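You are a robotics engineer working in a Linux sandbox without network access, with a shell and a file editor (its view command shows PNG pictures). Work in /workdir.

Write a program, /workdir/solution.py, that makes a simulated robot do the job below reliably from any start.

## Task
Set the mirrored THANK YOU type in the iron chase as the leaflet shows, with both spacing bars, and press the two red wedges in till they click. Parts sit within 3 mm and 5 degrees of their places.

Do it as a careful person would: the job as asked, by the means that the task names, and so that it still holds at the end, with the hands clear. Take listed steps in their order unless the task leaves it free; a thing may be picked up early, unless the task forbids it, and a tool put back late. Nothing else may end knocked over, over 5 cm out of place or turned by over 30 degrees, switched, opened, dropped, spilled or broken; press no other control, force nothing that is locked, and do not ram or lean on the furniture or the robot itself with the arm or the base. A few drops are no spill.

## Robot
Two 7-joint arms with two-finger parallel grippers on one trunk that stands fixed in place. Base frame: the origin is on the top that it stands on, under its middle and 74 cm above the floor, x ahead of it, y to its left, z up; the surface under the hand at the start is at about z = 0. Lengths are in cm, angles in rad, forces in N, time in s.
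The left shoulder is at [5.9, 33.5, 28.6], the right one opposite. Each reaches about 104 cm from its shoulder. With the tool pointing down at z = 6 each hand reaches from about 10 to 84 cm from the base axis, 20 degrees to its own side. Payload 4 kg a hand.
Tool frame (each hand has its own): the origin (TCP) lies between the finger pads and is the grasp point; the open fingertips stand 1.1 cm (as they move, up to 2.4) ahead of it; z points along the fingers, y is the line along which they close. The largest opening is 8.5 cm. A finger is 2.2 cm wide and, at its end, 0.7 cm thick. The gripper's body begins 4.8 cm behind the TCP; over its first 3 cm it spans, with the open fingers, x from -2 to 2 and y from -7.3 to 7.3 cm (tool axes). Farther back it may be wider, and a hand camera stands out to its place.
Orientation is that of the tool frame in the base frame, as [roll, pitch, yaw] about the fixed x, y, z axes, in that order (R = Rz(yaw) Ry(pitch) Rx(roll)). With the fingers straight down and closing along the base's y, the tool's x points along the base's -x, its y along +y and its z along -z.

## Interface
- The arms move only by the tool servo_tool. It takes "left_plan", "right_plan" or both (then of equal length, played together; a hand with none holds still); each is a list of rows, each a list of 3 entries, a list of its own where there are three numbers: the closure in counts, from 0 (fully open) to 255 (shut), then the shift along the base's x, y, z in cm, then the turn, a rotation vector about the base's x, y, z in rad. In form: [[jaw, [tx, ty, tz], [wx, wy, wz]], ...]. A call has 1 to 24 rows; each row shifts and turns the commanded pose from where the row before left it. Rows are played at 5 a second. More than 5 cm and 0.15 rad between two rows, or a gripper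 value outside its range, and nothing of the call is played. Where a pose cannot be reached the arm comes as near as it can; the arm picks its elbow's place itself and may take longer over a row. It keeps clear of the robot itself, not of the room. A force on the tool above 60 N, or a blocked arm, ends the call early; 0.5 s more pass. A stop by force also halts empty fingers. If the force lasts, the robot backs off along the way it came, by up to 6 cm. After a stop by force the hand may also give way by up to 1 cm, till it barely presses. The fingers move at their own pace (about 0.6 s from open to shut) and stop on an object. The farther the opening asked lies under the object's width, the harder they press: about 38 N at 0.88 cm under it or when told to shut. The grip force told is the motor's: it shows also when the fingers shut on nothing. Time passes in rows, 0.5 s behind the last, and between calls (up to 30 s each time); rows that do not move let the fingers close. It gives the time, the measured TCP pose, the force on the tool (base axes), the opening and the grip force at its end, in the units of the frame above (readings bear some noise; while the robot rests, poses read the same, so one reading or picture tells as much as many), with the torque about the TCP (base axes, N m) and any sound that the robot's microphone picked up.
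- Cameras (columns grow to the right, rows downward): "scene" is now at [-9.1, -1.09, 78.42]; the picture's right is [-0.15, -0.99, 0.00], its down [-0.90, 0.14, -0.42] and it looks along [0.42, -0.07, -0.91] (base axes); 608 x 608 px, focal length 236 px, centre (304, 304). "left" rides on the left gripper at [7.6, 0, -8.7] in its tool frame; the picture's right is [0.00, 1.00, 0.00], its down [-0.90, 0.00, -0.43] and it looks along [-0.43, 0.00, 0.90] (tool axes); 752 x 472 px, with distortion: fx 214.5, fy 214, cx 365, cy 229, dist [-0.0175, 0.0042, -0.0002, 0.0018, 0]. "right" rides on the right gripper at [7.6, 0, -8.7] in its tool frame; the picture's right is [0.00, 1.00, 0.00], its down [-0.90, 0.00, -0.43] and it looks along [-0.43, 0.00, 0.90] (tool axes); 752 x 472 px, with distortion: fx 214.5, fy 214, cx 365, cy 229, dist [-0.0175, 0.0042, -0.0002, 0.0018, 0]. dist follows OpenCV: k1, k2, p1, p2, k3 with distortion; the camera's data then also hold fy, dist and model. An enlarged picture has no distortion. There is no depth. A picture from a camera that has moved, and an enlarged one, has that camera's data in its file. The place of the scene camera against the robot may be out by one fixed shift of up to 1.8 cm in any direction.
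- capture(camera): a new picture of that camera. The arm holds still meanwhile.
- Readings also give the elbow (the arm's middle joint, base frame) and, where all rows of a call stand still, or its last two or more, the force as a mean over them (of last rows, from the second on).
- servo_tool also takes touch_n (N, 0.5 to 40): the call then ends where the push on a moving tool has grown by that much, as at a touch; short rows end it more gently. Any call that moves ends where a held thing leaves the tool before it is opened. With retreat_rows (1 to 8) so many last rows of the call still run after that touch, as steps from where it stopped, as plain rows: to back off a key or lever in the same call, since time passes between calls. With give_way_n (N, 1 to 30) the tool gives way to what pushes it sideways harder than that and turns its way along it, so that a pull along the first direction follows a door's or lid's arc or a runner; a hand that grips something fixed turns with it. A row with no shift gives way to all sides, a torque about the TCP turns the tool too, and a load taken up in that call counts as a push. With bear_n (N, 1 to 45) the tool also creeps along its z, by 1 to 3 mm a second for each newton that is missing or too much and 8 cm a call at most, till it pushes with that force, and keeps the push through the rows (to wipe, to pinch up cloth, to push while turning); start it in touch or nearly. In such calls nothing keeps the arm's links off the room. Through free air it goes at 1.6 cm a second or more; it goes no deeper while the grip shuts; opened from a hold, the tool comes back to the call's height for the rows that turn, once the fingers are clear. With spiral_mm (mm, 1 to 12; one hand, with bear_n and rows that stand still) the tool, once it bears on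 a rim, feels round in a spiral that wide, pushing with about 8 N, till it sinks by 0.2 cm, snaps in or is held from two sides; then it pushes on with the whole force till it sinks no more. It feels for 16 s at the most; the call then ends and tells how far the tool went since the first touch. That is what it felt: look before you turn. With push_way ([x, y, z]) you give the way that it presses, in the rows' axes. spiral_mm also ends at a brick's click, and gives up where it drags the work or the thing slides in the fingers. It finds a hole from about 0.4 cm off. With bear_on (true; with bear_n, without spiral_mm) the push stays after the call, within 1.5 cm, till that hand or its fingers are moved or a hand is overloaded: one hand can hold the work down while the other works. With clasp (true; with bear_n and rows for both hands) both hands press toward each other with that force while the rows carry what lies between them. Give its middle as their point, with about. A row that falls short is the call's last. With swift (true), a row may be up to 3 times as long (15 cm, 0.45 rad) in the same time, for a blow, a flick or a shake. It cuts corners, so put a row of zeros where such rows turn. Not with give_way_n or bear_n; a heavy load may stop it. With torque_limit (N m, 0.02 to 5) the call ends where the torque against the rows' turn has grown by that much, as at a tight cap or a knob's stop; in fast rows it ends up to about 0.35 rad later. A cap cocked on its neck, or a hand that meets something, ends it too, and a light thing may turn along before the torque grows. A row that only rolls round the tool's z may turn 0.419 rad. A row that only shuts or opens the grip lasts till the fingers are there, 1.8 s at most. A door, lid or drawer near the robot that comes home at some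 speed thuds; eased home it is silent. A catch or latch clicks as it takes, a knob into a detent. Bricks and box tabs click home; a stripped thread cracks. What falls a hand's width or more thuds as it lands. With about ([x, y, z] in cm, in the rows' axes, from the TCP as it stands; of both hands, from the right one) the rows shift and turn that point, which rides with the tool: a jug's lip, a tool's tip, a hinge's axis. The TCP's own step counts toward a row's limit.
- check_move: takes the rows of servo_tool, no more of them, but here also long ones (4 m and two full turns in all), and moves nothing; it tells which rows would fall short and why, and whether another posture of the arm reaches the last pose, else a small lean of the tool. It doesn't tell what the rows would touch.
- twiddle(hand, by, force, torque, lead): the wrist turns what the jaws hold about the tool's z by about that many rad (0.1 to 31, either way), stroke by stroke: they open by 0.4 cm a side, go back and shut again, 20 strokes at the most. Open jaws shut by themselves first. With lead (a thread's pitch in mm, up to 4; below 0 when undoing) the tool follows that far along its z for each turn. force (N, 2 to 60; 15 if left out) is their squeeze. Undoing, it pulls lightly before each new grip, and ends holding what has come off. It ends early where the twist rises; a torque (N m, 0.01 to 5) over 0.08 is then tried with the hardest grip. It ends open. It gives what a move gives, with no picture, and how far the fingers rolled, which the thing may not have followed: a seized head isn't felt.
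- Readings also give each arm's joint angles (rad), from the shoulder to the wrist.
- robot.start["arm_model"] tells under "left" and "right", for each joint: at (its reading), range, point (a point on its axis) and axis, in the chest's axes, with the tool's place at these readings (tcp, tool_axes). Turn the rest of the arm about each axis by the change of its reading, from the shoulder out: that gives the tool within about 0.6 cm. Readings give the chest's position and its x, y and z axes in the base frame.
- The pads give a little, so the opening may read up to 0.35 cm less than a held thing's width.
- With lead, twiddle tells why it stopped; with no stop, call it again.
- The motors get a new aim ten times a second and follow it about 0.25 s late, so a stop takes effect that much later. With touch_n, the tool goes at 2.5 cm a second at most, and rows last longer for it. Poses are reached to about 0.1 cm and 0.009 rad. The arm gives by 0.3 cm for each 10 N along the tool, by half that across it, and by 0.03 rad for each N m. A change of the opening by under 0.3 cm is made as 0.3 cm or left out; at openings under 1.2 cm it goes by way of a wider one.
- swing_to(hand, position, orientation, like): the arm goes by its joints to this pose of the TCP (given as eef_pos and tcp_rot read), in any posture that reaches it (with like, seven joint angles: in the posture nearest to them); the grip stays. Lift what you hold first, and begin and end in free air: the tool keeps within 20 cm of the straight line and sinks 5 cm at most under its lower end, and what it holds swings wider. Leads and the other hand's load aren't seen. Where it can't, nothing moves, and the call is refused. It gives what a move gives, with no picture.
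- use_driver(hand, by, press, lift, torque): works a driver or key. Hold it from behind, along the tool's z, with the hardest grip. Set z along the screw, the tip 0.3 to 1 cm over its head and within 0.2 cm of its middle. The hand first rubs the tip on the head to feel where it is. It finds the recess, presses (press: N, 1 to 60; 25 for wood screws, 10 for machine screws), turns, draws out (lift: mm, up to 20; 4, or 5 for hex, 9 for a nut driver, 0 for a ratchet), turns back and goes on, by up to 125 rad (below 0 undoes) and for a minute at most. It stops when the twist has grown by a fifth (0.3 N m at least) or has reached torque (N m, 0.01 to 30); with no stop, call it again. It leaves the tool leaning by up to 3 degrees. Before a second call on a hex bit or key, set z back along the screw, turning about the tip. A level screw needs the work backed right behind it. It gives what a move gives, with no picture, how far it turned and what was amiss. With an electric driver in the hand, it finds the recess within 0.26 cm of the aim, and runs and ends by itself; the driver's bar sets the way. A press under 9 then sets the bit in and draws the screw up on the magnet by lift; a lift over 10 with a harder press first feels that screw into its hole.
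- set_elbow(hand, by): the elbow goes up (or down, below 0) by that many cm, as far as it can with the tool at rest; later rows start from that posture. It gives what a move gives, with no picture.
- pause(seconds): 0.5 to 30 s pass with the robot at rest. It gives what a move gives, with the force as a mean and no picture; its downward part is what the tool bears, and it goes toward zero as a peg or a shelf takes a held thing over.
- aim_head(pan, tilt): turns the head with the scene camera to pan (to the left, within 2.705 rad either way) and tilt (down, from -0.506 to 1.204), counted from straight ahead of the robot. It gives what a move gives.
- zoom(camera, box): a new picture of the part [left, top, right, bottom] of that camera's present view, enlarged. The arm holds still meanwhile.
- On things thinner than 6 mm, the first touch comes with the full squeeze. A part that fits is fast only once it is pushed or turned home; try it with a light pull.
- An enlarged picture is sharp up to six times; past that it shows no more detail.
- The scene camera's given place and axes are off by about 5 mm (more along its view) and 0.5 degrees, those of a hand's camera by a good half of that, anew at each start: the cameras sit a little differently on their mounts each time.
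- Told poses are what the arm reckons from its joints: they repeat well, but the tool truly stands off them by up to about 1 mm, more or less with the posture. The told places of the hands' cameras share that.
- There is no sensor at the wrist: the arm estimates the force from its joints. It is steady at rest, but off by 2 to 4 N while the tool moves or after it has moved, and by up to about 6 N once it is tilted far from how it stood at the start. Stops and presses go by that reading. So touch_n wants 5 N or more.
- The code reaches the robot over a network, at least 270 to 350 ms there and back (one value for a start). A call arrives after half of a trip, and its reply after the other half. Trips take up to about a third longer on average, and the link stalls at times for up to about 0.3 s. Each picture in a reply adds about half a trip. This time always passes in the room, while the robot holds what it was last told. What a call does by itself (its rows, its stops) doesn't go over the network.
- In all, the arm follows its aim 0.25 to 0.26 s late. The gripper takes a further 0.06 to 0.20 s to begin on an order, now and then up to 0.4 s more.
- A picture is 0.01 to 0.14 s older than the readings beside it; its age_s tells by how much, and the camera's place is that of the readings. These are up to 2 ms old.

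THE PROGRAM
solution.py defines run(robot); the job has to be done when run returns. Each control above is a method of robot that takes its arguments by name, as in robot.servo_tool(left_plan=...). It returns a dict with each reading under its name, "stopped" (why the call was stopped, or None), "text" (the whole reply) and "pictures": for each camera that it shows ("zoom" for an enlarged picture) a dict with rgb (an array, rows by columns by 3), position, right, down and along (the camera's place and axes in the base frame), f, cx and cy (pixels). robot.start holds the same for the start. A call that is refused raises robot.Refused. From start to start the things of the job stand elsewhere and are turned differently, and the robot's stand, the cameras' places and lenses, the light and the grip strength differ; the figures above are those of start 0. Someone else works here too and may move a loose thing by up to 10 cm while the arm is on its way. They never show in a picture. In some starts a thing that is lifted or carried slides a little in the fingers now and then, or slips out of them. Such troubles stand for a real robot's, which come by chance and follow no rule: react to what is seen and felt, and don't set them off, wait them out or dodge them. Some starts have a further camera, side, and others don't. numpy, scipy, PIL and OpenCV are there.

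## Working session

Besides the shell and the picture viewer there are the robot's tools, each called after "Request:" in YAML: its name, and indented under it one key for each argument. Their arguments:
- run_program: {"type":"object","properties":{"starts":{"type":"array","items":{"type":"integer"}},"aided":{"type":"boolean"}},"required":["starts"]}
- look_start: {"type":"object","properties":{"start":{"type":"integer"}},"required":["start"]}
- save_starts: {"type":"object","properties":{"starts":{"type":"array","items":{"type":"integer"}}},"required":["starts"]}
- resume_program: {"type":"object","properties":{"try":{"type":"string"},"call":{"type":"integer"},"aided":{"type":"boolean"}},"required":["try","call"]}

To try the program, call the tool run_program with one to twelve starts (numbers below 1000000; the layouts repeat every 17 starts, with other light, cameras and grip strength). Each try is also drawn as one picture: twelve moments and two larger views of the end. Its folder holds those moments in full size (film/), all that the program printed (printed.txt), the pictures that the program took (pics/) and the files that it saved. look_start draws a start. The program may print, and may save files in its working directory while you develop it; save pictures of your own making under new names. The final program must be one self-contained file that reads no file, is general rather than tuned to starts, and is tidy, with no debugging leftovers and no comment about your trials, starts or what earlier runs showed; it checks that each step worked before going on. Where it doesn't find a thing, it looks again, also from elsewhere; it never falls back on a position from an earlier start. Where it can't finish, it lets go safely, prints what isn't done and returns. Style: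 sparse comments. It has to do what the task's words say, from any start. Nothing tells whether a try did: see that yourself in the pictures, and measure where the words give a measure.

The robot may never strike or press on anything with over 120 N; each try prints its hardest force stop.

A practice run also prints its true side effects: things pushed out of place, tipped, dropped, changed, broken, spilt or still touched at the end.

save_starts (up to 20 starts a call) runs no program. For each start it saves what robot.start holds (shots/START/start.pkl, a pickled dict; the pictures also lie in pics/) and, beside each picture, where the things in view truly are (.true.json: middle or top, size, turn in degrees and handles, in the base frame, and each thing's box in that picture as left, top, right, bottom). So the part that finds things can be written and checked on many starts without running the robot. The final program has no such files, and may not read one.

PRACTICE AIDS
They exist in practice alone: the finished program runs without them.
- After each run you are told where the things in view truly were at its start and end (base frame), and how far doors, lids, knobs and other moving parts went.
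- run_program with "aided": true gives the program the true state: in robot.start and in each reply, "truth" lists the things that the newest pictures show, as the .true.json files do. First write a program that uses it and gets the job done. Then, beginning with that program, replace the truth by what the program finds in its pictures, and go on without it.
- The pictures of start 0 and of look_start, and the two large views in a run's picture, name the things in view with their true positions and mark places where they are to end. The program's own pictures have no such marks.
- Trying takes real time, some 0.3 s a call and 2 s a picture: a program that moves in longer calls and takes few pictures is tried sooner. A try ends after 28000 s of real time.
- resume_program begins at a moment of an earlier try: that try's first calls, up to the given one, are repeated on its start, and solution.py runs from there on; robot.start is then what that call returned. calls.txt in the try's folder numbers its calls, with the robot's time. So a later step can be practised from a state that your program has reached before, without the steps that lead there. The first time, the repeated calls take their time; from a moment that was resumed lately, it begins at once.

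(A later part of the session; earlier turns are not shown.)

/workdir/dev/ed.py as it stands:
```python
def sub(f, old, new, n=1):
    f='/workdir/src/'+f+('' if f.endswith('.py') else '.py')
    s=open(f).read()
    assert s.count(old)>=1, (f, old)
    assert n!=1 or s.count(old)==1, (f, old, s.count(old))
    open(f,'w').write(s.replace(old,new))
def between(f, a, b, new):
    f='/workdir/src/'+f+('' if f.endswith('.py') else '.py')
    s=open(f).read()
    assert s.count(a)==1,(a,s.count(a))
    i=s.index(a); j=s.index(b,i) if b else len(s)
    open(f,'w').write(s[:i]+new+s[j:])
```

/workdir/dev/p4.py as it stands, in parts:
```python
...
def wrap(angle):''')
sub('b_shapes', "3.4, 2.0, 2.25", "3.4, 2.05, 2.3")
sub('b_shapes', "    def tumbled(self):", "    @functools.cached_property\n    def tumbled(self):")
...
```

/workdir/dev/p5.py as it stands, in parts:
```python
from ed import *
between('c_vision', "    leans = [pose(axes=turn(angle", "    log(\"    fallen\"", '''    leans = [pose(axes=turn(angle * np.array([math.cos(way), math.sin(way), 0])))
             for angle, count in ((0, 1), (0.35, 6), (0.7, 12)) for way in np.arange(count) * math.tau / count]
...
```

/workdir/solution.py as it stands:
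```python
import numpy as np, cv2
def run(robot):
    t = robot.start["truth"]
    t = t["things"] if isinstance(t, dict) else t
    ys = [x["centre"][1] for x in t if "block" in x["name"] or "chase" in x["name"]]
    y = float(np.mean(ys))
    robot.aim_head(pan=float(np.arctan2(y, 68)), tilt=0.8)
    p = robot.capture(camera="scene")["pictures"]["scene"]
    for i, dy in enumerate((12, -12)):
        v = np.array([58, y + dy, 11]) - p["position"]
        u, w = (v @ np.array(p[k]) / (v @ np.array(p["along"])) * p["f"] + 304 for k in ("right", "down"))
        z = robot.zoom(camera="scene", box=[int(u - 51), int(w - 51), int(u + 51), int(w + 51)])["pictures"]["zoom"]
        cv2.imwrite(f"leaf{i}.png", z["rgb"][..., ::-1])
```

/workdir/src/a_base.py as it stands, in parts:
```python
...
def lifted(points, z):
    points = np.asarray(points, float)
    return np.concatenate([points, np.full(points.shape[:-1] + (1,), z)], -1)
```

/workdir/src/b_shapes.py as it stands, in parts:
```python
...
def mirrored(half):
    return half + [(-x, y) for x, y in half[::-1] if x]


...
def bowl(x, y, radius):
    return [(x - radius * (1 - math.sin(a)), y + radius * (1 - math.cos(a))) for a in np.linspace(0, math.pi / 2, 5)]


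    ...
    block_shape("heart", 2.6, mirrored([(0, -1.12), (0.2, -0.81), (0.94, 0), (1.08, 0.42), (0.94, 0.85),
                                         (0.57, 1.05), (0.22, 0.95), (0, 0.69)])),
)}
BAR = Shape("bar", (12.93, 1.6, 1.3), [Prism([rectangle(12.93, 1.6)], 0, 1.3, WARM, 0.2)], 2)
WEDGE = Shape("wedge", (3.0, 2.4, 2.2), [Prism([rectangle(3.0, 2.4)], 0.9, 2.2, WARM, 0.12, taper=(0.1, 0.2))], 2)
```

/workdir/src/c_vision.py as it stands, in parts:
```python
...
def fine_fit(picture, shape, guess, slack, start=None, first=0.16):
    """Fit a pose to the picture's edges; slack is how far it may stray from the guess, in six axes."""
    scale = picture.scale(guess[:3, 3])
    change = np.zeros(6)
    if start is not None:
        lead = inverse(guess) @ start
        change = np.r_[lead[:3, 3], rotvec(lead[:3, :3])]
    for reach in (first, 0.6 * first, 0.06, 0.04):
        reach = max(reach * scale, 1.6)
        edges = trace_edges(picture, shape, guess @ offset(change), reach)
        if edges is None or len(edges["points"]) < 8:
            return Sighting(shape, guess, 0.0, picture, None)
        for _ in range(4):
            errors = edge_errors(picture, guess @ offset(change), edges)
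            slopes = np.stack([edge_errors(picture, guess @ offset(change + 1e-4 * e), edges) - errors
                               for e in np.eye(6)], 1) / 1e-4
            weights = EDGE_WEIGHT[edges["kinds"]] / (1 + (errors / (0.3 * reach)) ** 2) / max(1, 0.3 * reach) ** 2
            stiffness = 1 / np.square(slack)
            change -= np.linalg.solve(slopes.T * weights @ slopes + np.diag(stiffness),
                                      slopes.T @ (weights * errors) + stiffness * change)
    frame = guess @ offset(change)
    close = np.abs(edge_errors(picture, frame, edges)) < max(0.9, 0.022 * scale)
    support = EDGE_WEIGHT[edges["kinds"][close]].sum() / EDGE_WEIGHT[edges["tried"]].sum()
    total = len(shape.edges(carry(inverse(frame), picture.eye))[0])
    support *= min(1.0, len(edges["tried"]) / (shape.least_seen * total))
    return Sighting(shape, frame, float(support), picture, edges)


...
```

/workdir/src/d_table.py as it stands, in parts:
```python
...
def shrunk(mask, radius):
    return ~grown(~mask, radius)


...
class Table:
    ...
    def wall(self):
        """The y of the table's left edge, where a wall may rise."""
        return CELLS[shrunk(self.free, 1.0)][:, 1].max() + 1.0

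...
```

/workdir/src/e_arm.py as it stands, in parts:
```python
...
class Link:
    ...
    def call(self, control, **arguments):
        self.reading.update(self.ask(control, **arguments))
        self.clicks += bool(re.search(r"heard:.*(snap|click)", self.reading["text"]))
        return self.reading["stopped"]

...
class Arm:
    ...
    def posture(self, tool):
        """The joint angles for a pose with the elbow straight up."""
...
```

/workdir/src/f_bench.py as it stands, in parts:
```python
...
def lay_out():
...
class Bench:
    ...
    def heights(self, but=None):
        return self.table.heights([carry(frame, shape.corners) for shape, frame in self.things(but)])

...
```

```bash
cd /workdir && cat src/g_job.py; cat dev/dbg.py
```

```text
# ---------------------------------------------------------------- the job

LOOK_RISE = 4.5
TILTS = (0.0, 0.15, -0.15, 0.3, -0.3, 0.45, -0.45)
BAR_GAP, CLASH = 1.25, 30
IN_CHASE = np.array([1, 1, 0.01, 0.002, 0.002, 0.2])


class Hold:
    """A way for an arm to hold a part; grip is the tool's pose in the part's frame."""

    def __init__(self, arm, shape, quarter, tilt, depth, aside=0.0, play=1.3):
        self.arm, self.shape, self.tilt, self.key = arm, shape, tilt, (arm.side, quarter % 2, tilt)
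        self.width = shape.size[1 - quarter % 2]
        self.opening = self.width + play + 0.5 * (not arm.calibrated)
        lean = 1.1 * math.sin(tilt)
        tips = (pose(aside * np.eye(3)[quarter % 2], yaw=quarter * math.pi / 2)
                @ tool_pose((lean, 0, shape.height - depth + abs(lean)), 0, tilt))
        self.grip = tips @ pose((0, 0, -tip_reach(self.width)))
        order = [1, 0, 2, 4, 3, 5] if quarter % 2 else slice(None)
        self.firm = np.array([0.5, 0.02, 0.002, 0.001, 0.001, 0.003])[order]
        self.slid = np.array([0.5, 0.02, 0.3, 0.001, 0.2, 0.003])[order]
        self.part = None

    def clash(self, frame, things):
        """How deep the open fingers would reach into other things."""
        half = self.opening / 2
        tips = carry(frame @ self.grip, box(np.linspace(-1.1, 1.1, 7), (-half - 0.8, -half, half, half + 0.8),
                                            (tip_reach(self.opening),)))
        depths = [(shape.size * [0.5, 0.5, 1] + 0.15 - np.abs(carry(inverse(place), tips))).min(1).max()
                  for shape, place in things if gap(place, frame) < shape.radius + 5]
        return max(depths + [0.0])

    @property
    def tips(self):
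        """How high the fingertips are over the part's foot."""
        return carry(self.grip, fingertips(self.width))[:, 2].min()


class Job(Bench):
    def __init__(self, robot):
        super().__init__(robot)
        self.misses, self.rolled = [], np.eye(4)

    # ---- choosing how

    @contextlib.contextmanager
    def trying(self, hold, frame):
        """Remember a hold that fails at a place."""
        self.misses.append((frame, hold.key))
        yield
        self.misses.pop()

    def distrust(self, hold, frame):
        keys = [key for place, key in self.misses if gap(place, frame) < 1.5]
        return sum((key[0] == hold.key[0]) + (key[:2] == hold.key[:2]) + 6 * (key == hold.key) for key in keys)

    def hindrance(self, hold, frame, heights):
        """How awkward it is to have a part at a pose in this hold."""
        arm, tool = hold.arm, frame @ hold.grip
        if not (arm.can_reach(tool) and arm.can_reach(raised(tool, LOOK_RISE))):
            return math.inf
        winding = max(0.0, abs(arm.coordinates(tool)[5]) - 1.6)
        strain = max(0.0, np.linalg.norm(arm.wrist(tool)) - 68)
        return intrusion(heights, carry(tool, hand_points(hold.opening))) + 1.5 * winding + 0.5 * strain

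    def setting_holds(self, slot):
        """The holds in which a part can go into its slot, with their costs."""
        shape, place, ground = slot.shape, self.chase @ slot.pose, self.table.heights([])
        depth = max(0.6, FLOOR + shape.height - slot.tips)
        aside = 0.0 if shape in (BAR, WEDGE) else 0.25  # keeps the fingers off the block set before
        found = []
        for arm, quarter, tilt in itertools.product(self.arms, range(0, 4, 1 if shape is WEDGE else 2), TILTS):
            hold = Hold(arm, shape, quarter, tilt, depth, aside)
            cost = self.hindrance(hold, place, ground) + 5 * abs(tilt) + 40 * abs(tilt) ** 3
            cost += 1.5 * (not arm.calibrated) + 0.5 * (arm is self.right) + 0.5 * self.distrust(hold, place)
            if cost < math.inf:
                found.append((cost, hold))
        return found

    def carrying_holds(self, part, heights):
        """The holds in which a part can be lifted from where it is, with their costs."""
        shape, things, found = part.shape, self.things(part), []
        grips = [(min(1.5, shape.height - 0.35), 0.0, 1.3)] + [(0.9, aside, 0.7) for aside in (0.0, 0.7, -0.7)]
        quarters = range(0, 4, 2 if shape.upright is BAR else 1)
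        for arm, quarter, tilt, grip in itertools.product(self.arms, quarters, TILTS + (0.6, -0.6, 0.75, -0.75), grips):
            hold = Hold(arm, shape, quarter, tilt, *grip)
            cost = self.hindrance(hold, part.pose, heights) + 4 * abs(tilt) + 3 * (grip is not grips[0])
            if cost < math.inf:
                found.append((cost + CLASH * hold.clash(part.pose, things) + self.distrust(hold, part.pose), hold))
        return sorted(found, key=lambda option: option[0])

    def best_pick(self, holds, frame, heights, things=()):
        options = [(cost + self.hindrance(hold, place, heights) + CLASH * hold.clash(place, things)
                    + self.distrust(hold, place), hold, place)
                   for cost, hold in holds for place in alike(hold.shape, frame)]
        return min(options, key=lambda option: option[0], default=(math.inf, None, None))

    def free_spots(self, part, near):
        """Places where a part can be put down, nearest first."""
        room = shrunk(self.heights(part) < 0.1, part.shape.radius + 2.5) & shrunk(self.table.free, part.shape.radius + 4)
        places = CELLS[::4, ::4][room[::4, ::4]]
        found = []
        for place in places[np.argsort(np.linalg.norm(places - near * [1, 1, 0], axis=1))]:
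            if len(found) < 16 and 15 < place[0] < 44 and all(np.linalg.norm(place - other) > 5 for other in found):
                found.append(place)
        return found

    def best_relay(self, holds, part, heights):
        """The best way to move a part to where it can be taken for setting: (cost, hold, from, to)."""
        carriers = self.carrying_holds(part, heights)[:8]
        holds = sorted(holds, key=lambda c: c[0])[:8]
        best = (math.inf, None, None, None)
        for place, yaw in itertools.product(self.free_spots(part, (part.pose + self.chase)[:3, 3] / 2), np.arange(8)):
            frame = pose(place, yaw=yaw * math.pi / 4)
            cost, hold = min(((c + self.hindrance(h, frame, heights), h) for c, h in carriers),
                             key=lambda c: c[0], default=(math.inf, None))
            cost += 0.03 * (gap(frame, part.pose) + gap(frame, self.chase))
            if cost < best[0]:
                cost += self.best_pick(holds, frame, heights)[0]
                if cost < best[0]:
                    best = (cost, hold, part.pose, frame)
        return best

    def choose(self, slot):
        """Which part to take and how: (part, hold, its pose, where to put it down on the way or None)."""
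        holds = self.setting_holds(slot)
        options = []
        parts = [p for p in self.loose if p.shape is slot.shape]
        for part in [p for p in parts if p.pose[2, 3] > 0.1] or parts:  # one that lies on the chase goes first
            heights, doubt = self.heights(part), 30 * max(0.0, SURE + 0.05 - part.quality)
            cost, hold, frame = self.best_pick(holds, part.pose, heights, self.things(part))
            options.append((cost + doubt, part, hold, frame, None))
            if cost > min((c for c, _ in holds), default=math.inf) + 4:
                cost, hold, frame, stop = self.best_relay(holds, part, heights)
                options.append((cost + doubt + 3, part, hold, frame, stop))
        cost, *choice = min(options, key=lambda option: option[0])
        if cost == math.inf:
            raise Trouble(f"the {slot.shape.name} is out of reach")
        log("PLAN", slot.shape.name, choice[1].key, "cost", round(cost, 1), ps(choice[2]), "via " + ps(choice[3]) if choice[3] is not None else "")  #DBG
        return choice

    # ---- taking a part

    def sight_part(self, arm, shape, frame):
        """Take a close look at a loose part. Gives the sighting and the pose that it stands for."""
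        picture = arm.look_at(carry(frame, shape.hull(1.5)))
        if slant(frame) > 0.01:
            sighting = find_fallen(picture, shape, carry(frame, UP * shape.height), self.levels(frame[:3, 3]))
        elif shape is shape.upright:
            sighting = identify(picture, frame[:3, 3], slack=self.slack(arm))
        else:
            sighting = locate(picture, shape.among(frame, [(CHASE, self.chase)]), frame, 0.8)
            sighting.shape = shape
        if sighting is None or sighting.support < (FOUND if shape is shape.upright else 0.5):
            log("  gone", sighting and (sighting.shape.name, sighting.support))  #DBG
            return None, frame
        seen = settled(sighting.pose) if slant(frame) > 0.01 else laid_flat(sighting.pose, frame[2, 3])
        return sighting, min(alike(sighting.shape, seen), key=lambda f: twist(f, frame))

    def pick(self, part, hold, frame):
        arm, shape = hold.arm, part.shape
        self.travel(arm, raised(frame @ hold.grip, LOOK_RISE), hold.opening)
        sighting, seen = self.sight_part(arm, shape, frame)
        if sighting is None:
            self.loose.remove(part)
            raise Trouble(f"the {shape.name} is not where it was")
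        part.shape, part.pose, part.quality = sighting.shape, seen, sighting.support
        log("  close", part.shape.name, ps(seen), round(sighting.support, 2), level=2)  #DBG
        if part.shape is not shape or gap(seen, frame) > 1.5 or twist(seen, frame) > 0.2:
            raise Trouble(f"the {shape.name} has moved")
        grasp = seen @ hold.grip
        arm.move(shifted(grasp, 2.3 * seen[:3, 2]))
        if arm.feel(grasp) and arm.pose[2, 3] > grasp[2, 3] + 0.15:
            raise Trouble(f"a finger met something at the {shape.name}")
        arm.grip(hold.width - 1.0)
        log("  width", arm.width, hold.width, "dz", round(arm.pose[2, 3] - grasp[2, 3], 2), level=2)  #DBG
        if not -0.4 < arm.width - hold.width < 0.25:
            part.quality = 0.0
            raise Trouble(f"the grip missed the {shape.name}")
        self.loose.remove(part)
        arm.load, hold.part = hold, part
        hold.grip = raised(hold.grip, arm.pose[2, 3] - grasp[2, 3])

    def sight_load(self, arm, others=()):
        """Measure how the part sits between the fingers, unless other things hide too much of it. Gives its pose."""
        load = arm.load
        if arm.width < load.width - 0.5:
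            raise Trouble(f"the {load.shape.name} has slipped out")
        guess = arm.pose @ inverse(load.grip)
        picture, shape = arm.look_at(carry(guess, load.shape.hull(0.8))), load.shape.among(guess, others)
        firm, slid = (locate(picture, shape, guess, 0.8, 0.0, slack) for slack in (load.firm, load.slid))
        lead = inverse(guess) @ slid.pose
        lead0 = inverse(guess) @ firm.pose  #DBG
        log("  in hand", lead0[:3, 3], round(firm.support, 2), "free", lead[:3, 3], rotvec(lead[:3, :3]), round(slid.support, 2), level=2 if firm.support > .8 and np.abs(lead[:3, 3]).max() < .15 else 1)  #DBG
        moved = abs(lead[2, 3]) > 0.3 or twist(guess, slid.pose) * load.shape.radius > 0.12
        sighting = slid if slid.support > firm.support + (-0.05 if moved else 0.15) else firm
        if others and sighting.support < FOUND:
            return guess
        if sighting.support < 0.5:
            raise Trouble(f"the {load.shape.name} is not as it was in the fingers")
        load.grip = inverse(sighting.pose) @ arm.pose
        return sighting.pose

    def let_go(self, arm, by):
        arm.grip(arm.load.width + by)
        arm.load = None
        arm.move(raised(arm.aim, LOOK_RISE), step=1.5)

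    def put_down(self, arm, frame):
        load = arm.load
        self.travel(arm, raised(frame, CARRY_Z) @ load.grip)
        if arm.calibrated:
            with contextlib.suppress(Trouble):
                self.sight_load(arm)
        arm.feel(raised(frame, 0.03) @ load.grip)
        if (arm.pose @ inverse(load.grip))[2, 3] > frame[2, 3] + 0.9:
            self.table.mark_taken(footprint(carry(frame, load.shape.hull(1.0))))
            raise Trouble("something stands in the way")
        self.let_go(arm, 1.3)
        load.part.pose = frame
        self.loose.append(load.part)

    def put_aside(self, arm, stance=np.eye(4)):
        load, heights = arm.load, self.heights()
        here = arm.pose @ inverse(load.grip)
        frames = [pose(place, yaw=heading(here) + k * math.pi / 4) @ stance
                  for place in self.free_spots(load.part, here[:3, 3]) for k in range(8)]
        if not frames:
            raise Trouble("there is no room to put a part down")
        self.put_down(arm, min(frames, key=lambda f: self.hindrance(load, f, heights) + 0.1 * gap(f, here)))

    def roll_over(self, part):
        """Put a tumbled part down tipped past its edge, so that it comes to rest on its next side."""
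        part.pose = min(alike(part.shape, part.pose), key=lambda f: twist(f, self.rolled))
        stance = pose(axes=turn([math.atan2(*part.shape.size[1:]) + 0.3, 0, 0]))
        stance = raised(stance, -carry(stance, part.shape.corners)[:, 2].min())
        options = [(cost + 40 * slant(stance @ hold.grip) ** 3, hold)
                   for cost, hold in self.carrying_holds(part, self.heights(part))]
        if not options:
            raise Trouble(f"the {part.shape.name} is out of reach")
        hold = min(options, key=lambda option: option[0])[1]
        log("ROLL", part.shape.name, part.shape.size, hold.key, ps(part.pose), round(min(o[0] for o in options), 1))  #DBG
        with self.trying(hold, part.pose):
            self.pick(part, hold, part.pose)
        self.put_aside(hold.arm, stance)
        self.loose.remove(part)
        self.rolled = laid_flat(part.pose)
        self.look_near(hold.arm, part.shape.upright, self.rolled[:3, 3])

    # ---- setting a part

    def tool_at(self, load, slot, x, y, z, pitch=0.0):
        """The tool's pose with the part that far off its slot and its foot at a height."""
        return self.chase @ shifted(slot.pose, (x, y, z - FLOOR)) @ pose(axes=turn([0, pitch, 0])) @ load.grip

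    def way_in(self, load, slot, level, attempt):
        """Legs of part poses (x, y, z, pitch): down beside the slot, then against the wall and the neighbours."""
        press = 0.22 + 0.08 * attempt
        if slot.shape in (BAR, WEDGE):
            y, pitch = (-BAR_GAP, 0.07) if slot.shape is BAR else (-0.07, 0.18)
            tools = {side: self.tool_at(load, slot, 0, y, RIM, pitch * side) for side in (-1, 1)}
            sides = [s for s in sorted(tools, key=lambda s: tools[s][2, 2]) if load.arm.can_reach(tools[s])] or [1]
            side = sides[attempt % len(sides)]
            return ([(-0.35 * side, y, RIM + 0.8, pitch * side), (-0.35 * side, y, RIM, pitch * side)],
                    [(press * side, y, RIM, pitch * side)],
                    [(press * side, y, RIM - 0.3), (0.15 * side, y, level), (0, y, level)])
        aside = 1.0 + 0.4 * attempt
        if slot.last:
            return ([(aside, -0.4, RIM + 0.35)], [(-press, -0.4, RIM + 0.35)], [(-press, -0.4, level)],
                    [(-0.1, 0.18, level), (0, 0.05, level)])
        return [(aside, -0.4, level)], [(-press, -0.4, level), (-0.18, 0.18, level), (-0.05, 0.05, level)]

    def insert(self, arm, slot, attempt):
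        """Bring the held part into the chase. Gives whether it is in."""
        load = arm.load
        first = self.way_in(load, slot, FLOOR, attempt)[0][0]
        self.travel(arm, self.tool_at(load, slot, *first[:2], CARRY_Z))
        self.sight_load(arm)
        self.sight_chase(arm)
        level = max(FLOOR + 0.12, slot.tips - load.tips)
        hover = self.tool_at(load, slot, *first[:2], CARRY_Z - 0.5)
        if level > RIM - 0.35 or twist(hover, arm.aim) > 0.3:
            raise Trouble(f"the {slot.shape.name} has slid too far in the fingers")
        arm.move(hover)
        for count, leg in enumerate(self.way_in(load, slot, level, attempt)):
            arm.feel(*(self.tool_at(load, slot, *place) for place in leg), step=0.4, force=12 if count else 7)
            height = (arm.pose @ inverse(load.grip))[2, 3]
            off = inverse(self.chase @ slot.pose) @ arm.pose @ inverse(load.grip)  #DBG
            log("  leg", np.array(leg[-1]), "at", off[:3, 3] + [0, 0, FLOOR], arm.link.reading[arm.side + "_force"], level=1 if arm.link.reading["stopped"] else 2)  #DBG
            if height > max(leg[-1][2] + 0.25, FLOOR + 0.45):
                log("TROUBLE caught")  #DBG
                arm.feel(self.tool_at(load, slot, 0.4 * first[0], first[1], height + 0.7), force=15)
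                return False
        feet = carry(self.sight_load(arm, [(CHASE, self.chase)] + self.contents()), slot.shape.corners[::2])
        log("  seat", ps(inverse(self.chase @ slot.pose) @ arm.pose @ inverse(load.grip)), feet[:, 2], level=2)  #DBG
        return feet[:, 2].max() < RIM - 0.15

    def shut_fingers(self, slot, x, y, z, tool):
        """A pose of the shut hand, turned like a given one, with its lowest edge at a place near the slot."""
        tips = carry(pose(axes=tool[:3, :3]), fingertips(0))
        lowest = np.average(tips, 0, np.exp((tips[:, 2].min() - tips[:, 2]) / 0.08))
        return pose(carry(self.chase, (slot.pose[0, 3] + x, slot.pose[1, 3] + y, z)) - [*lowest[:2], tips[:, 2].min()],
                    tool[:3, :3])

    def push_bar(self, arm, slot, tool):
        """Slide the bar home with the shut fingers, which may have to ride just over the rim."""
        behind, height = -(BAR.size[1] / 2 + 0.75), RIM - 0.5
        arm.opening = 0
        arm.move(self.shut_fingers(slot, 0, behind - BAR_GAP - 0.5, 3.6, tool))
        arm.grip(0)
        low = self.shut_fingers(slot, 0, behind - BAR_GAP - 0.5, height, tool)
        arm.feel(low, step=0.3)
        rise = arm.pose[2, 3] + 0.1 - low[2, 3]
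        log("  pusher at", height + rise, arm.link.reading[arm.side + "_force"], level=2)  #DBG
        if height + rise < FLOOR + BAR.height - 0.05:
            arm.move(raised(low, rise))
            arm.feel(self.shut_fingers(slot, 0, behind + 0.3, height + rise, tool), step=0.3, force=9)
            log("  pushed", carry(inverse(self.chase @ slot.pose), arm.pose[:3, 3]), arm.link.reading[arm.side + "_force"], level=2)  #DBG
            arm.move(raised(shifted(arm.aim, -0.6 * self.chase[:3, 1]), 0.5))
        arm.move(raised(arm.aim, 2.0), tool, step=1.5)

    def press_wedge(self, arm, slot, tool, force):
        top = FLOOR + WEDGE.height
        arm.opening = 0
        arm.move(self.shut_fingers(slot, 0, 0, top + 1.5, tool))
        arm.grip(0)
        arm.feel(self.shut_fingers(slot, 0, 0, top - 3.0, tool), step=0.22, force=force)
        log("  pressed", round(carry(arm.pose, fingertips(0))[:, 2].min() - top, 2), arm.link.reading[arm.side + "_force"])  #DBG
        arm.move(tool, step=1.5)

    def pusher(self, arm, slot):
        """The best pose for the empty hand over a slot, with little turning from where it is."""
        options = [(cost, raised(self.chase @ slot.pose @ hold.grip, LOOK_RISE))
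                   for cost, hold in self.setting_holds(slot) if hold.arm is arm]
        return min(options, key=lambda o: o[0] + 0.5 * twist(o[1], arm.aim), default=(0, arm.aim))[1]

    def sight_slot(self, arm, slot, picture=None):
        frame = self.chase @ slot.pose
        picture = picture or arm.look_at(carry(frame, slot.shape.hull(1.5)))
        shape = slot.shape.among(frame, [(CHASE, self.chase)] + self.contents(slot))
        sighting = locate(picture, shape, frame, 1.4, 0.2, IN_CHASE)
        log("  SET", slot.shape.name, ps(inverse(frame) @ sighting.pose), round(sighting.support, 2))  #DBG
        return sighting

    def sits_home(self, slot, sighting):
        off = inverse(self.chase @ slot.pose) @ sighting.pose
        return sighting.support >= 0.6 and np.abs(carry(off, slot.shape.corners) - slot.shape.corners).max() < 0.25

    def inspect(self, arm, slot):
        """See where the part of a slot stands, from the side as well if it does not seem to be home."""
        sightings = [self.sight_slot(arm, slot)]
        for _, view in self.vantages(arm, (self.chase @ slot.pose)[:3, 3], 10.0)[:3]:
            if self.sits_home(slot, sightings[-1]):
                return sightings[-1]
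            if sum(s.support >= SURE for s in sightings) < 2:
                self.travel(arm, view, OPEN)
                sightings.append(self.sight_slot(arm, slot))
        return max(sightings, key=lambda s: (self.sits_home(slot, s), s.support))

    def finish_part(self, arm, slot, clicks):
        """Push a released part home where it needs that, and check it."""
        for force in (32, 40, 40):
            if slot.shape in (BAR, WEDGE):
                tool = self.pusher(arm, slot)
                self.travel(arm, tool)
                if slot.shape is BAR:
                    self.push_bar(arm, slot, tool)
                else:
                    self.press_wedge(arm, slot, tool, force)
            arm.grip(max(arm.opening, 5.0))
            sighting = self.inspect(arm, slot)
            slot.done = self.sits_home(slot, sighting) and (slot.shape is not WEDGE or self.link.clicks > clicks)
            if slot.done or slot.shape not in (BAR, WEDGE) or sighting.support < 0.6:
                break
        if not slot.done:
            if sighting.support >= FOUND:
                self.loose.append(Part(slot.shape, sighting.pose, sighting.support))
            raise Trouble(f"the {slot.shape.name} is not in its place")

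    def fill(self, slot):
        for part in self.loose:
            if part.shape in slot.shape.tumbled:
                return self.roll_over(part)
        if not any(p.shape is slot.shape for p in self.loose):
            self.search(slot.shape)
        part, hold, frame, stop = self.choose(slot)
        arm, clicks = hold.arm, self.link.clicks
        if stop is None and not arm.calibrated:
            with self.trying(hold, self.chase @ slot.pose):
                return self.calibrate(arm)
        with self.trying(hold, frame):
            self.pick(part, hold, frame)
        if stop is not None:
            return self.put_down(arm, stop)
        with self.trying(hold, self.chase @ slot.pose):
            if not any(self.insert(arm, slot, attempt) for attempt in range(3)):
                raise Trouble(f"the {slot.shape.name} does not go in")
        self.let_go(arm, 0.6 if slot.shape is BAR else 0.9)
        self.finish_part(arm, slot, clicks)

    # ---- when a step fails

    def search(self, shape):
        self.survey(lambda count: any(p.shape is shape for p in self.loose))
        if not any(p.shape is shape for p in self.loose):
            raise Trouble(f"the {shape.name} was not found")

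    @property
    def working(self):
        return self.right if self.parked is self.left else self.left

    def recover(self, shape):
        """Get the working hand empty and clear, and look at what lies under it."""
        arm = self.working
        if arm.load and arm.width < arm.load.width - 0.5:
            arm.load = None
        if arm.load:
            self.put_aside(arm)
        else:
            place = arm.aim[:3, 3] * [1, 1, 0]
            arm.grip(max(arm.opening, arm.width + 0.8))
            arm.move(raised(arm.aim, max(0.5, 9 - arm.aim[2, 3])), step=1.5)
            self.look_near(arm, shape, place)
        if self.astray:
            self.find_chase_again(arm)

    def work_on(self, slot):
        reason = ""
        for _ in range(16):
            try:
                self.fill(slot)
            except Trouble as trouble:
                log("TROUBLE", trouble)  #DBG
                reason = str(trouble)
                for _ in range(0 if isinstance(trouble, Blocked) and not self.working.load else 3):
                    with contextlib.suppress(Trouble):
                        self.recover(slot.shape)
                        break
                    log("TROUBLE in recovery")  #DBG
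            if slot.done:
                return
        raise Trouble(reason)

    def check_all(self):
        """Look at the whole chase; a part that seems out of place gets a closer look."""
        views = {arm: self.vantages(arm, self.chase[:3, 3], 10.0) for arm in self.arms if arm.calibrated}
        arm = max(views, key=lambda a: len(views[a]) + 2 * (a is self.working))
        for _, view in views[arm][:1]:
            self.travel(arm, view, OPEN)
        picture = self.sight_chase(arm).picture
        for slot in [s for s in self.slots if not self.sits_home(s, self.sight_slot(arm, s, picture))]:
            slot.done = self.sits_home(slot, self.inspect(arm, slot))

    def do(self):
        self.first_look()
        save_map(self)  #DBG
        if self.chase is None:
            raise Trouble("the chase was not found")
        for slot in self.slots:
            self.work_on(slot)
        self.check_all()

    def withdraw(self):
        """Put down what is still held and take the hand away."""
        arm = self.working
        if arm.load:
            with contextlib.suppress(Trouble):
                self.put_aside(arm)
        if arm.load:
            with contextlib.suppress(Trouble):
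                arm.feel(raised(arm.aim, -arm.aim[2, 3]))
                self.let_go(arm, 1.3)
        with contextlib.suppress(Trouble):
            self.park(arm)


def run(robot):
    job = Job(robot)
    try:
        job.do()
    except Trouble as trouble:
        print(f"Stopped: {trouble}.")
    finally:
        job.withdraw()
    undone = [slot.shape.name for slot in job.slots if not slot.done]
    print(f"Not set: {', '.join(undone)}." if undone else "The type is set and both wedges have clicked.")
    log("END", undone)  #DBG


LEVEL = 2
CLOCK = [None]
BENCH = []
np.set_printoptions(precision=2, suppress=True, linewidth=220)
_LOG = []
def log(*a, level=1):
    line = " ".join([("%6.1f" % CLOCK[0].reading["time"] if CLOCK[0] else "") + (" " if level == 1 else "~")] + [str(x) for x in a])
    if level <= LEVEL:
        if CLOCK[0] is None:
            print(line)
        else:
            with open("log.txt", "a") as f:
                f.write("%4d" % CLOCK[0].count + line + "\n")
            if str(a[0]).startswith(("END",)): print(line[:150])
def ps(T): return f"[{T[0,3]:.2f} {T[1,3]:.2f} {T[2,3]:.2f} yaw {math.degrees(heading(T)):.1f} tilt {math.degrees(math.acos(min(1,T[2,2]))):.1f}]"
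_init, _call, _zoom, _over = Link.__init__, Link.call, Link.zoom, Link.overview
def _new(self, robot):
    _init(self, robot); CLOCK[0] = self; self.count = 0
def _c(self, control, **k):
    self.count += 1
    r = _call(self, control, **k)
    t = self.reading["text"]
    for l in t.splitlines():
        if l.startswith("heard"): log("  HEARD", l[:200])
    if BENCH and BENCH[0].table.free.any() and self.reading["left_elbow"][1] + 8 > BENCH[0].table.wall: log("  ELBOW", self.reading["left_elbow"], "wall", BENCH[0].table.wall)
    return r
def _z(self, *a):
    self.count += 1
    return _zoom(self, *a)
def _o(self):
    self.count += 1
    return _over(self)
Link.__init__, Link.call, Link.zoom, Link.overview = _new, _c, _z, _o
_clear = Arm.clear_of_robot
def _cl(self, poses):
    self.link.count += 1
    return _clear(self, poses)
Arm.clear_of_robot = _cl
def save_map(b, name="map.png"):
    cv2.imwrite(name, cv2.resize(cv2.applyColorMap(np.uint8(np.clip(b.heights() * 8, 0, 255)), cv2.COLORMAP_JET)[::-1, ::-1], None, fx=2, fy=2))
import pickle
_look, _locate, _identify = Arm.look_at, locate, identify
def _lk(self, points=None):
    p = _look(self, points); p.tag = dict(call=self.link.count, tool=self.pose, width=self.width, side=self.side)
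    return p
Arm.look_at = _lk
def _dump(kind, picture, s, **more):
    if CLOCK[0] is not None and hasattr(picture, "tag"):
        with open("fits.pkl", "ab") as f:
            pickle.dump(dict(picture.tag, kind=kind, camera=picture.camera, told=picture.told, name=s and s.shape.name, pose=s and s.pose, support=s and s.support,
                             among=s and [(o.name, into) for o, into in s.shape.neighbours], **more), f)
def locate(picture, shape, guess, *a, **k):
    s = _locate(picture, shape, guess, *a, **k); _dump("locate", picture, s, guess=guess, args=a, kw=k)
    return s
def identify(picture, place, *a, **k):
    s = _identify(picture, place, *a, **k); _dump("identify", picture, s, guess=place, args=a, kw=k)
    return s

_bi = Bench.__init__
def _nb(self, robot):
    _bi(self, robot); BENCH.append(self)
Bench.__init__ = _nb
```

```bash
cd /workdir/dev && cat ed.py && python3 - <<'E'
from ed import *
sub('d_table', 'CELLS[shrunk(self.free, 1.0)][:, 1].max() + 1.0', 'CELLS[shrunk(self.free, 1.0)][:, 1].max(initial=0) + 1.0')
E
```

```text
def sub(f, old, new, n=1):
    f='/workdir/src/'+f+('' if f.endswith('.py') else '.py')
    s=open(f).read()
    assert s.count(old)>=1, (f, old)
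    assert n!=1 or s.count(old)==1, (f, old, s.count(old))
    open(f,'w').write(s.replace(old,new))
def between(f, a, b, new):
    f='/workdir/src/'+f+('' if f.endswith('.py') else '.py')
    s=open(f).read()
    assert s.count(a)==1,(a,s.count(a))
    i=s.index(a); j=s.index(b,i) if b else len(s)
    open(f,'w').write(s[:i]+new+s[j:])
```

```bash
cd /workdir/dev && python3 - <<'E'
from ed import *
sub('c_vision', '(shape.least_seen * total))', '(shape.least_seen * max(total, 1)))')
sub('g_job', '''    except Trouble as trouble:
        print(f"Stopped: {trouble}.")''', '''    except (Trouble, ArithmeticError, ValueError) as trouble:
        print(f"Stopped: {trouble}.")''')
sub('g_job', '''                reason = str(trouble)
''', '''                reason = str(trouble)
                print(f"Trying again: {reason}.")
''')
sub('b_shapes', '''taper=(0.1, 0.2))], 2)
''', '''taper=(0.1, 0.2))], 2)

''')
E
cat > final.sh <<'E'
#!/bin/bash
cd /workdir; cat src/*.py | grep -v '#DBG' > solution.py
python3 - <<'P'
import ast,re,collections,builtins
s=open('/workdir/solution.py').read()
t=ast.parse(s)
for i,l in enumerate(s.splitlines(),1):
    if len(l)>120: print('long',i,len(l))
    if l!=l.rstrip(): print('trail',i)
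for m in re.finditer(r'\n\n\n\n',s): print('blank',s[:m.start()].count('\n'))
loads=collections.Counter(); defs=set()
for n in ast.walk(t):
    if isinstance(n,ast.Name):
        if isinstance(n.ctx,ast.Load): loads[n.id]+=1
        else: defs.add(n.id)
    elif isinstance(n,ast.Attribute):
        if isinstance(n.ctx,ast.Load): loads[n.attr]+=1
        else: defs.add(n.attr)
    elif isinstance(n,(ast.FunctionDef,ast.ClassDef)): defs.add(n.name)
    elif isinstance(n,ast.alias): defs.add(n.asname or n.name)
    elif isinstance(n,ast.arg): defs.add(n.arg)
    elif isinstance(n,ast.ExceptHandler) and n.name: defs.add(n.name)
print('unused',sorted(d for d in defs if not loads[d]))
print('undefined',sorted({n.id for n in ast.walk(t) if isinstance(n,ast.Name)}-defs-set(dir(builtins))))
for f in ast.walk(t):
    if isinstance(f,ast.FunctionDef):
        st={n.id for n in ast.walk(f) if isinstance(n,ast.Name) and not isinstance(n.ctx,ast.Load)}|{a.arg for a in f.args.args}
        ld={n.id for n in ast.walk(f) if isinstance(n,ast.Name) and isinstance(n.ctx,ast.Load)}
        if st-ld-{'_','self'}: print(f.name,st-ld-{'_','self'})
print(len(s.splitlines()),'lines')
P
E
chmod +x final.sh; ./final.sh; cd ..; awk 'length>120{print NR": "$0}' solution.py
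```

```text
long 239 121
long 637 124
long 766 122
long 831 122
long 1208 121
long 1345 121
unused ['_', 'run']
undefined []
1714 lines
239:     block_shape("U", 2.44, mirrored(bowl(1.05, -1.5, 0.84) + [(1.05, 1.5), (0.45, 1.5)] + bowl(0.45, -0.9, 0.24)[::-1])),
637:     return np.clip(heights[index[..., 0], index[..., 1]] - points[..., 2], 0, 10).sum(-1) + 8 * crowding ** 2 + 3 * crowding
766:         return np.array([self.shoulder[0] + radius * math.cos(bearing), self.shoulder[1] + radius * math.sin(bearing), z])
831:                 self.link.call("swing_to", hand=self.side, position=self.aim[:3, 3].tolist(), like=self.posture(self.aim),
1208:             self.chase = between(self.chase, sighting.pose, np.clip(2 * sighting.support - 1, 0.2, 0.7) if stayed else 1)
1345:         room = shrunk(self.heights(part) < 0.1, part.shape.radius + 2.5) & shrunk(self.table.free, part.shape.radius + 4)
```

```bash
cd /workdir/dev && python3 - <<'E'
from ed import *
sub('b_shapes', '''mirrored(bowl(1.05, -1.5, 0.84) + [(1.05, 1.5), (0.45, 1.5)] + bowl(0.45, -0.9, 0.24)[::-1])),''',
 '''mirrored(bowl(1.05, -1.5, 0.84) + [(1.05, 1.5), (0.45, 1.5)]
                                    + bowl(0.45, -0.9, 0.24)[::-1])),''')
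sub('b_shapes', '''                                         (0.57, 1.05), (0.22''', '''                                        (0.57, 1.05), (0.22''')
sub('d_table', '''    return np.clip(heights[index[..., 0], index[..., 1]] - points[..., 2], 0, 10).sum(-1) + 8 * crowding ** 2 + 3 * crowding''',
'''    depth = np.clip(heights[index[..., 0], index[..., 1]] - points[..., 2], 0, 10).sum(-1)
    return depth + 8 * crowding ** 2 + 3 * crowding''')
sub('e_arm', '''        return np.array([self.shoulder[0] + radius * math.cos(bearing), self.shoulder[1] + radius * math.sin(bearing), z])''',
'''        return lifted(self.shoulder[:2] + radius * np.array([math.cos(bearing), math.sin(bearing)]), z)''')
sub('e_arm', '''                self.link.call("swing_to", hand=self.side, position=self.aim[:3, 3].tolist(), like=self.posture(self.aim),
                               orientation=Rotation.from_matrix(self.aim[:3, :3]).as_euler("xyz").tolist())''',
'''                self.link.call("swing_to", hand=self.side, position=self.aim[:3, 3].tolist(),
                               orientation=Rotation.from_matrix(self.aim[:3, :3]).as_euler("xyz").tolist(),
                               like=self.posture(self.aim))''')
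sub('f_bench', '''            self.chase = between(self.chase, sighting.pose, np.clip(2 * sighting.support - 1, 0.2, 0.7) if stayed else 1)''',
'''            trust = np.clip(2 * sighting.support - 1, 0.2, 0.7) if stayed else 1
            self.chase = between(self.chase, sighting.pose, trust)''')
sub('g_job', '''        room = shrunk(self.heights(part) < 0.1, part.shape.radius + 2.5) & shrunk(self.table.free, part.shape.radius + 4)''',
'''        radius = part.shape.radius
        room = shrunk(self.heights(part) < 0.1, radius + 2.5) & shrunk(self.table.free, radius + 4)''')
E
./final.sh; cd ..; python3 -c "
import solution as s, numpy as np
print(s.lifted(np.array([1,2]),3), len(s.lay_out()))"; grep -n '#' solution.py; tail -20 solution.py; cp -r src src_bak5; cp solution.py final_v1.py
```

```text
unused ['_', 'run']
undefined []
1719 lines
[1. 2. 3.] 14
22:# ---------------------------------------------------------------- geometry
93:# ---------------------------------------------------------------- the things
95:# Each kind of edge has a tone (a mix of log colours) that rises toward its inside.
248:# ---------------------------------------------------------------- pictures
505:# ---------------------------------------------------------------- the table
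509:POSTS = np.array([[6, 33, 7.0], [6, -33, 7.0], [0, 0, 4.6]])  # the arms' bases and the head's pole: x, y, berth
642:# ---------------------------------------------------------------- the arms
910:            self.link.call("pause", seconds=0.5)  # a stretched arm is slow to settle
955:# ---------------------------------------------------------------- looking round and getting about
1236:            # From afar the empty chase looks much the same turned round.
1249:# ---------------------------------------------------------------- the job
1293:    # ---- choosing how
1319:        aside = 0.0 if shape in (BAR, WEDGE) else 0.25  # keeps the fingers off the block set before
1379:        for part in [p for p in parts if p.pose[2, 3] > 0.1] or parts:  # one that lies on the chase goes first
1391:    # ---- taking a part
1493:    # ---- setting a part
1636:    # ---- when a step fails
            with contextlib.suppress(Trouble):
                self.put_aside(arm)
        if arm.load:
            with contextlib.suppress(Trouble):
                arm.feel(raised(arm.aim, -arm.aim[2, 3]))
                self.let_go(arm, 1.3)
        with contextlib.suppress(Trouble):
            self.park(arm)


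def run(robot):
    job = Job(robot)
    try:
        job.do()
    except (Trouble, ArithmeticError, ValueError) as trouble:
        print(f"Stopped: {trouble}.")
    finally:
        job.withdraw()
    undone = [slot.shape.name for slot in job.slots if not slot.done]
    print(f"Not set: {', '.join(undone)}." if undone else "The type is set and both wedges have clicked.")
```

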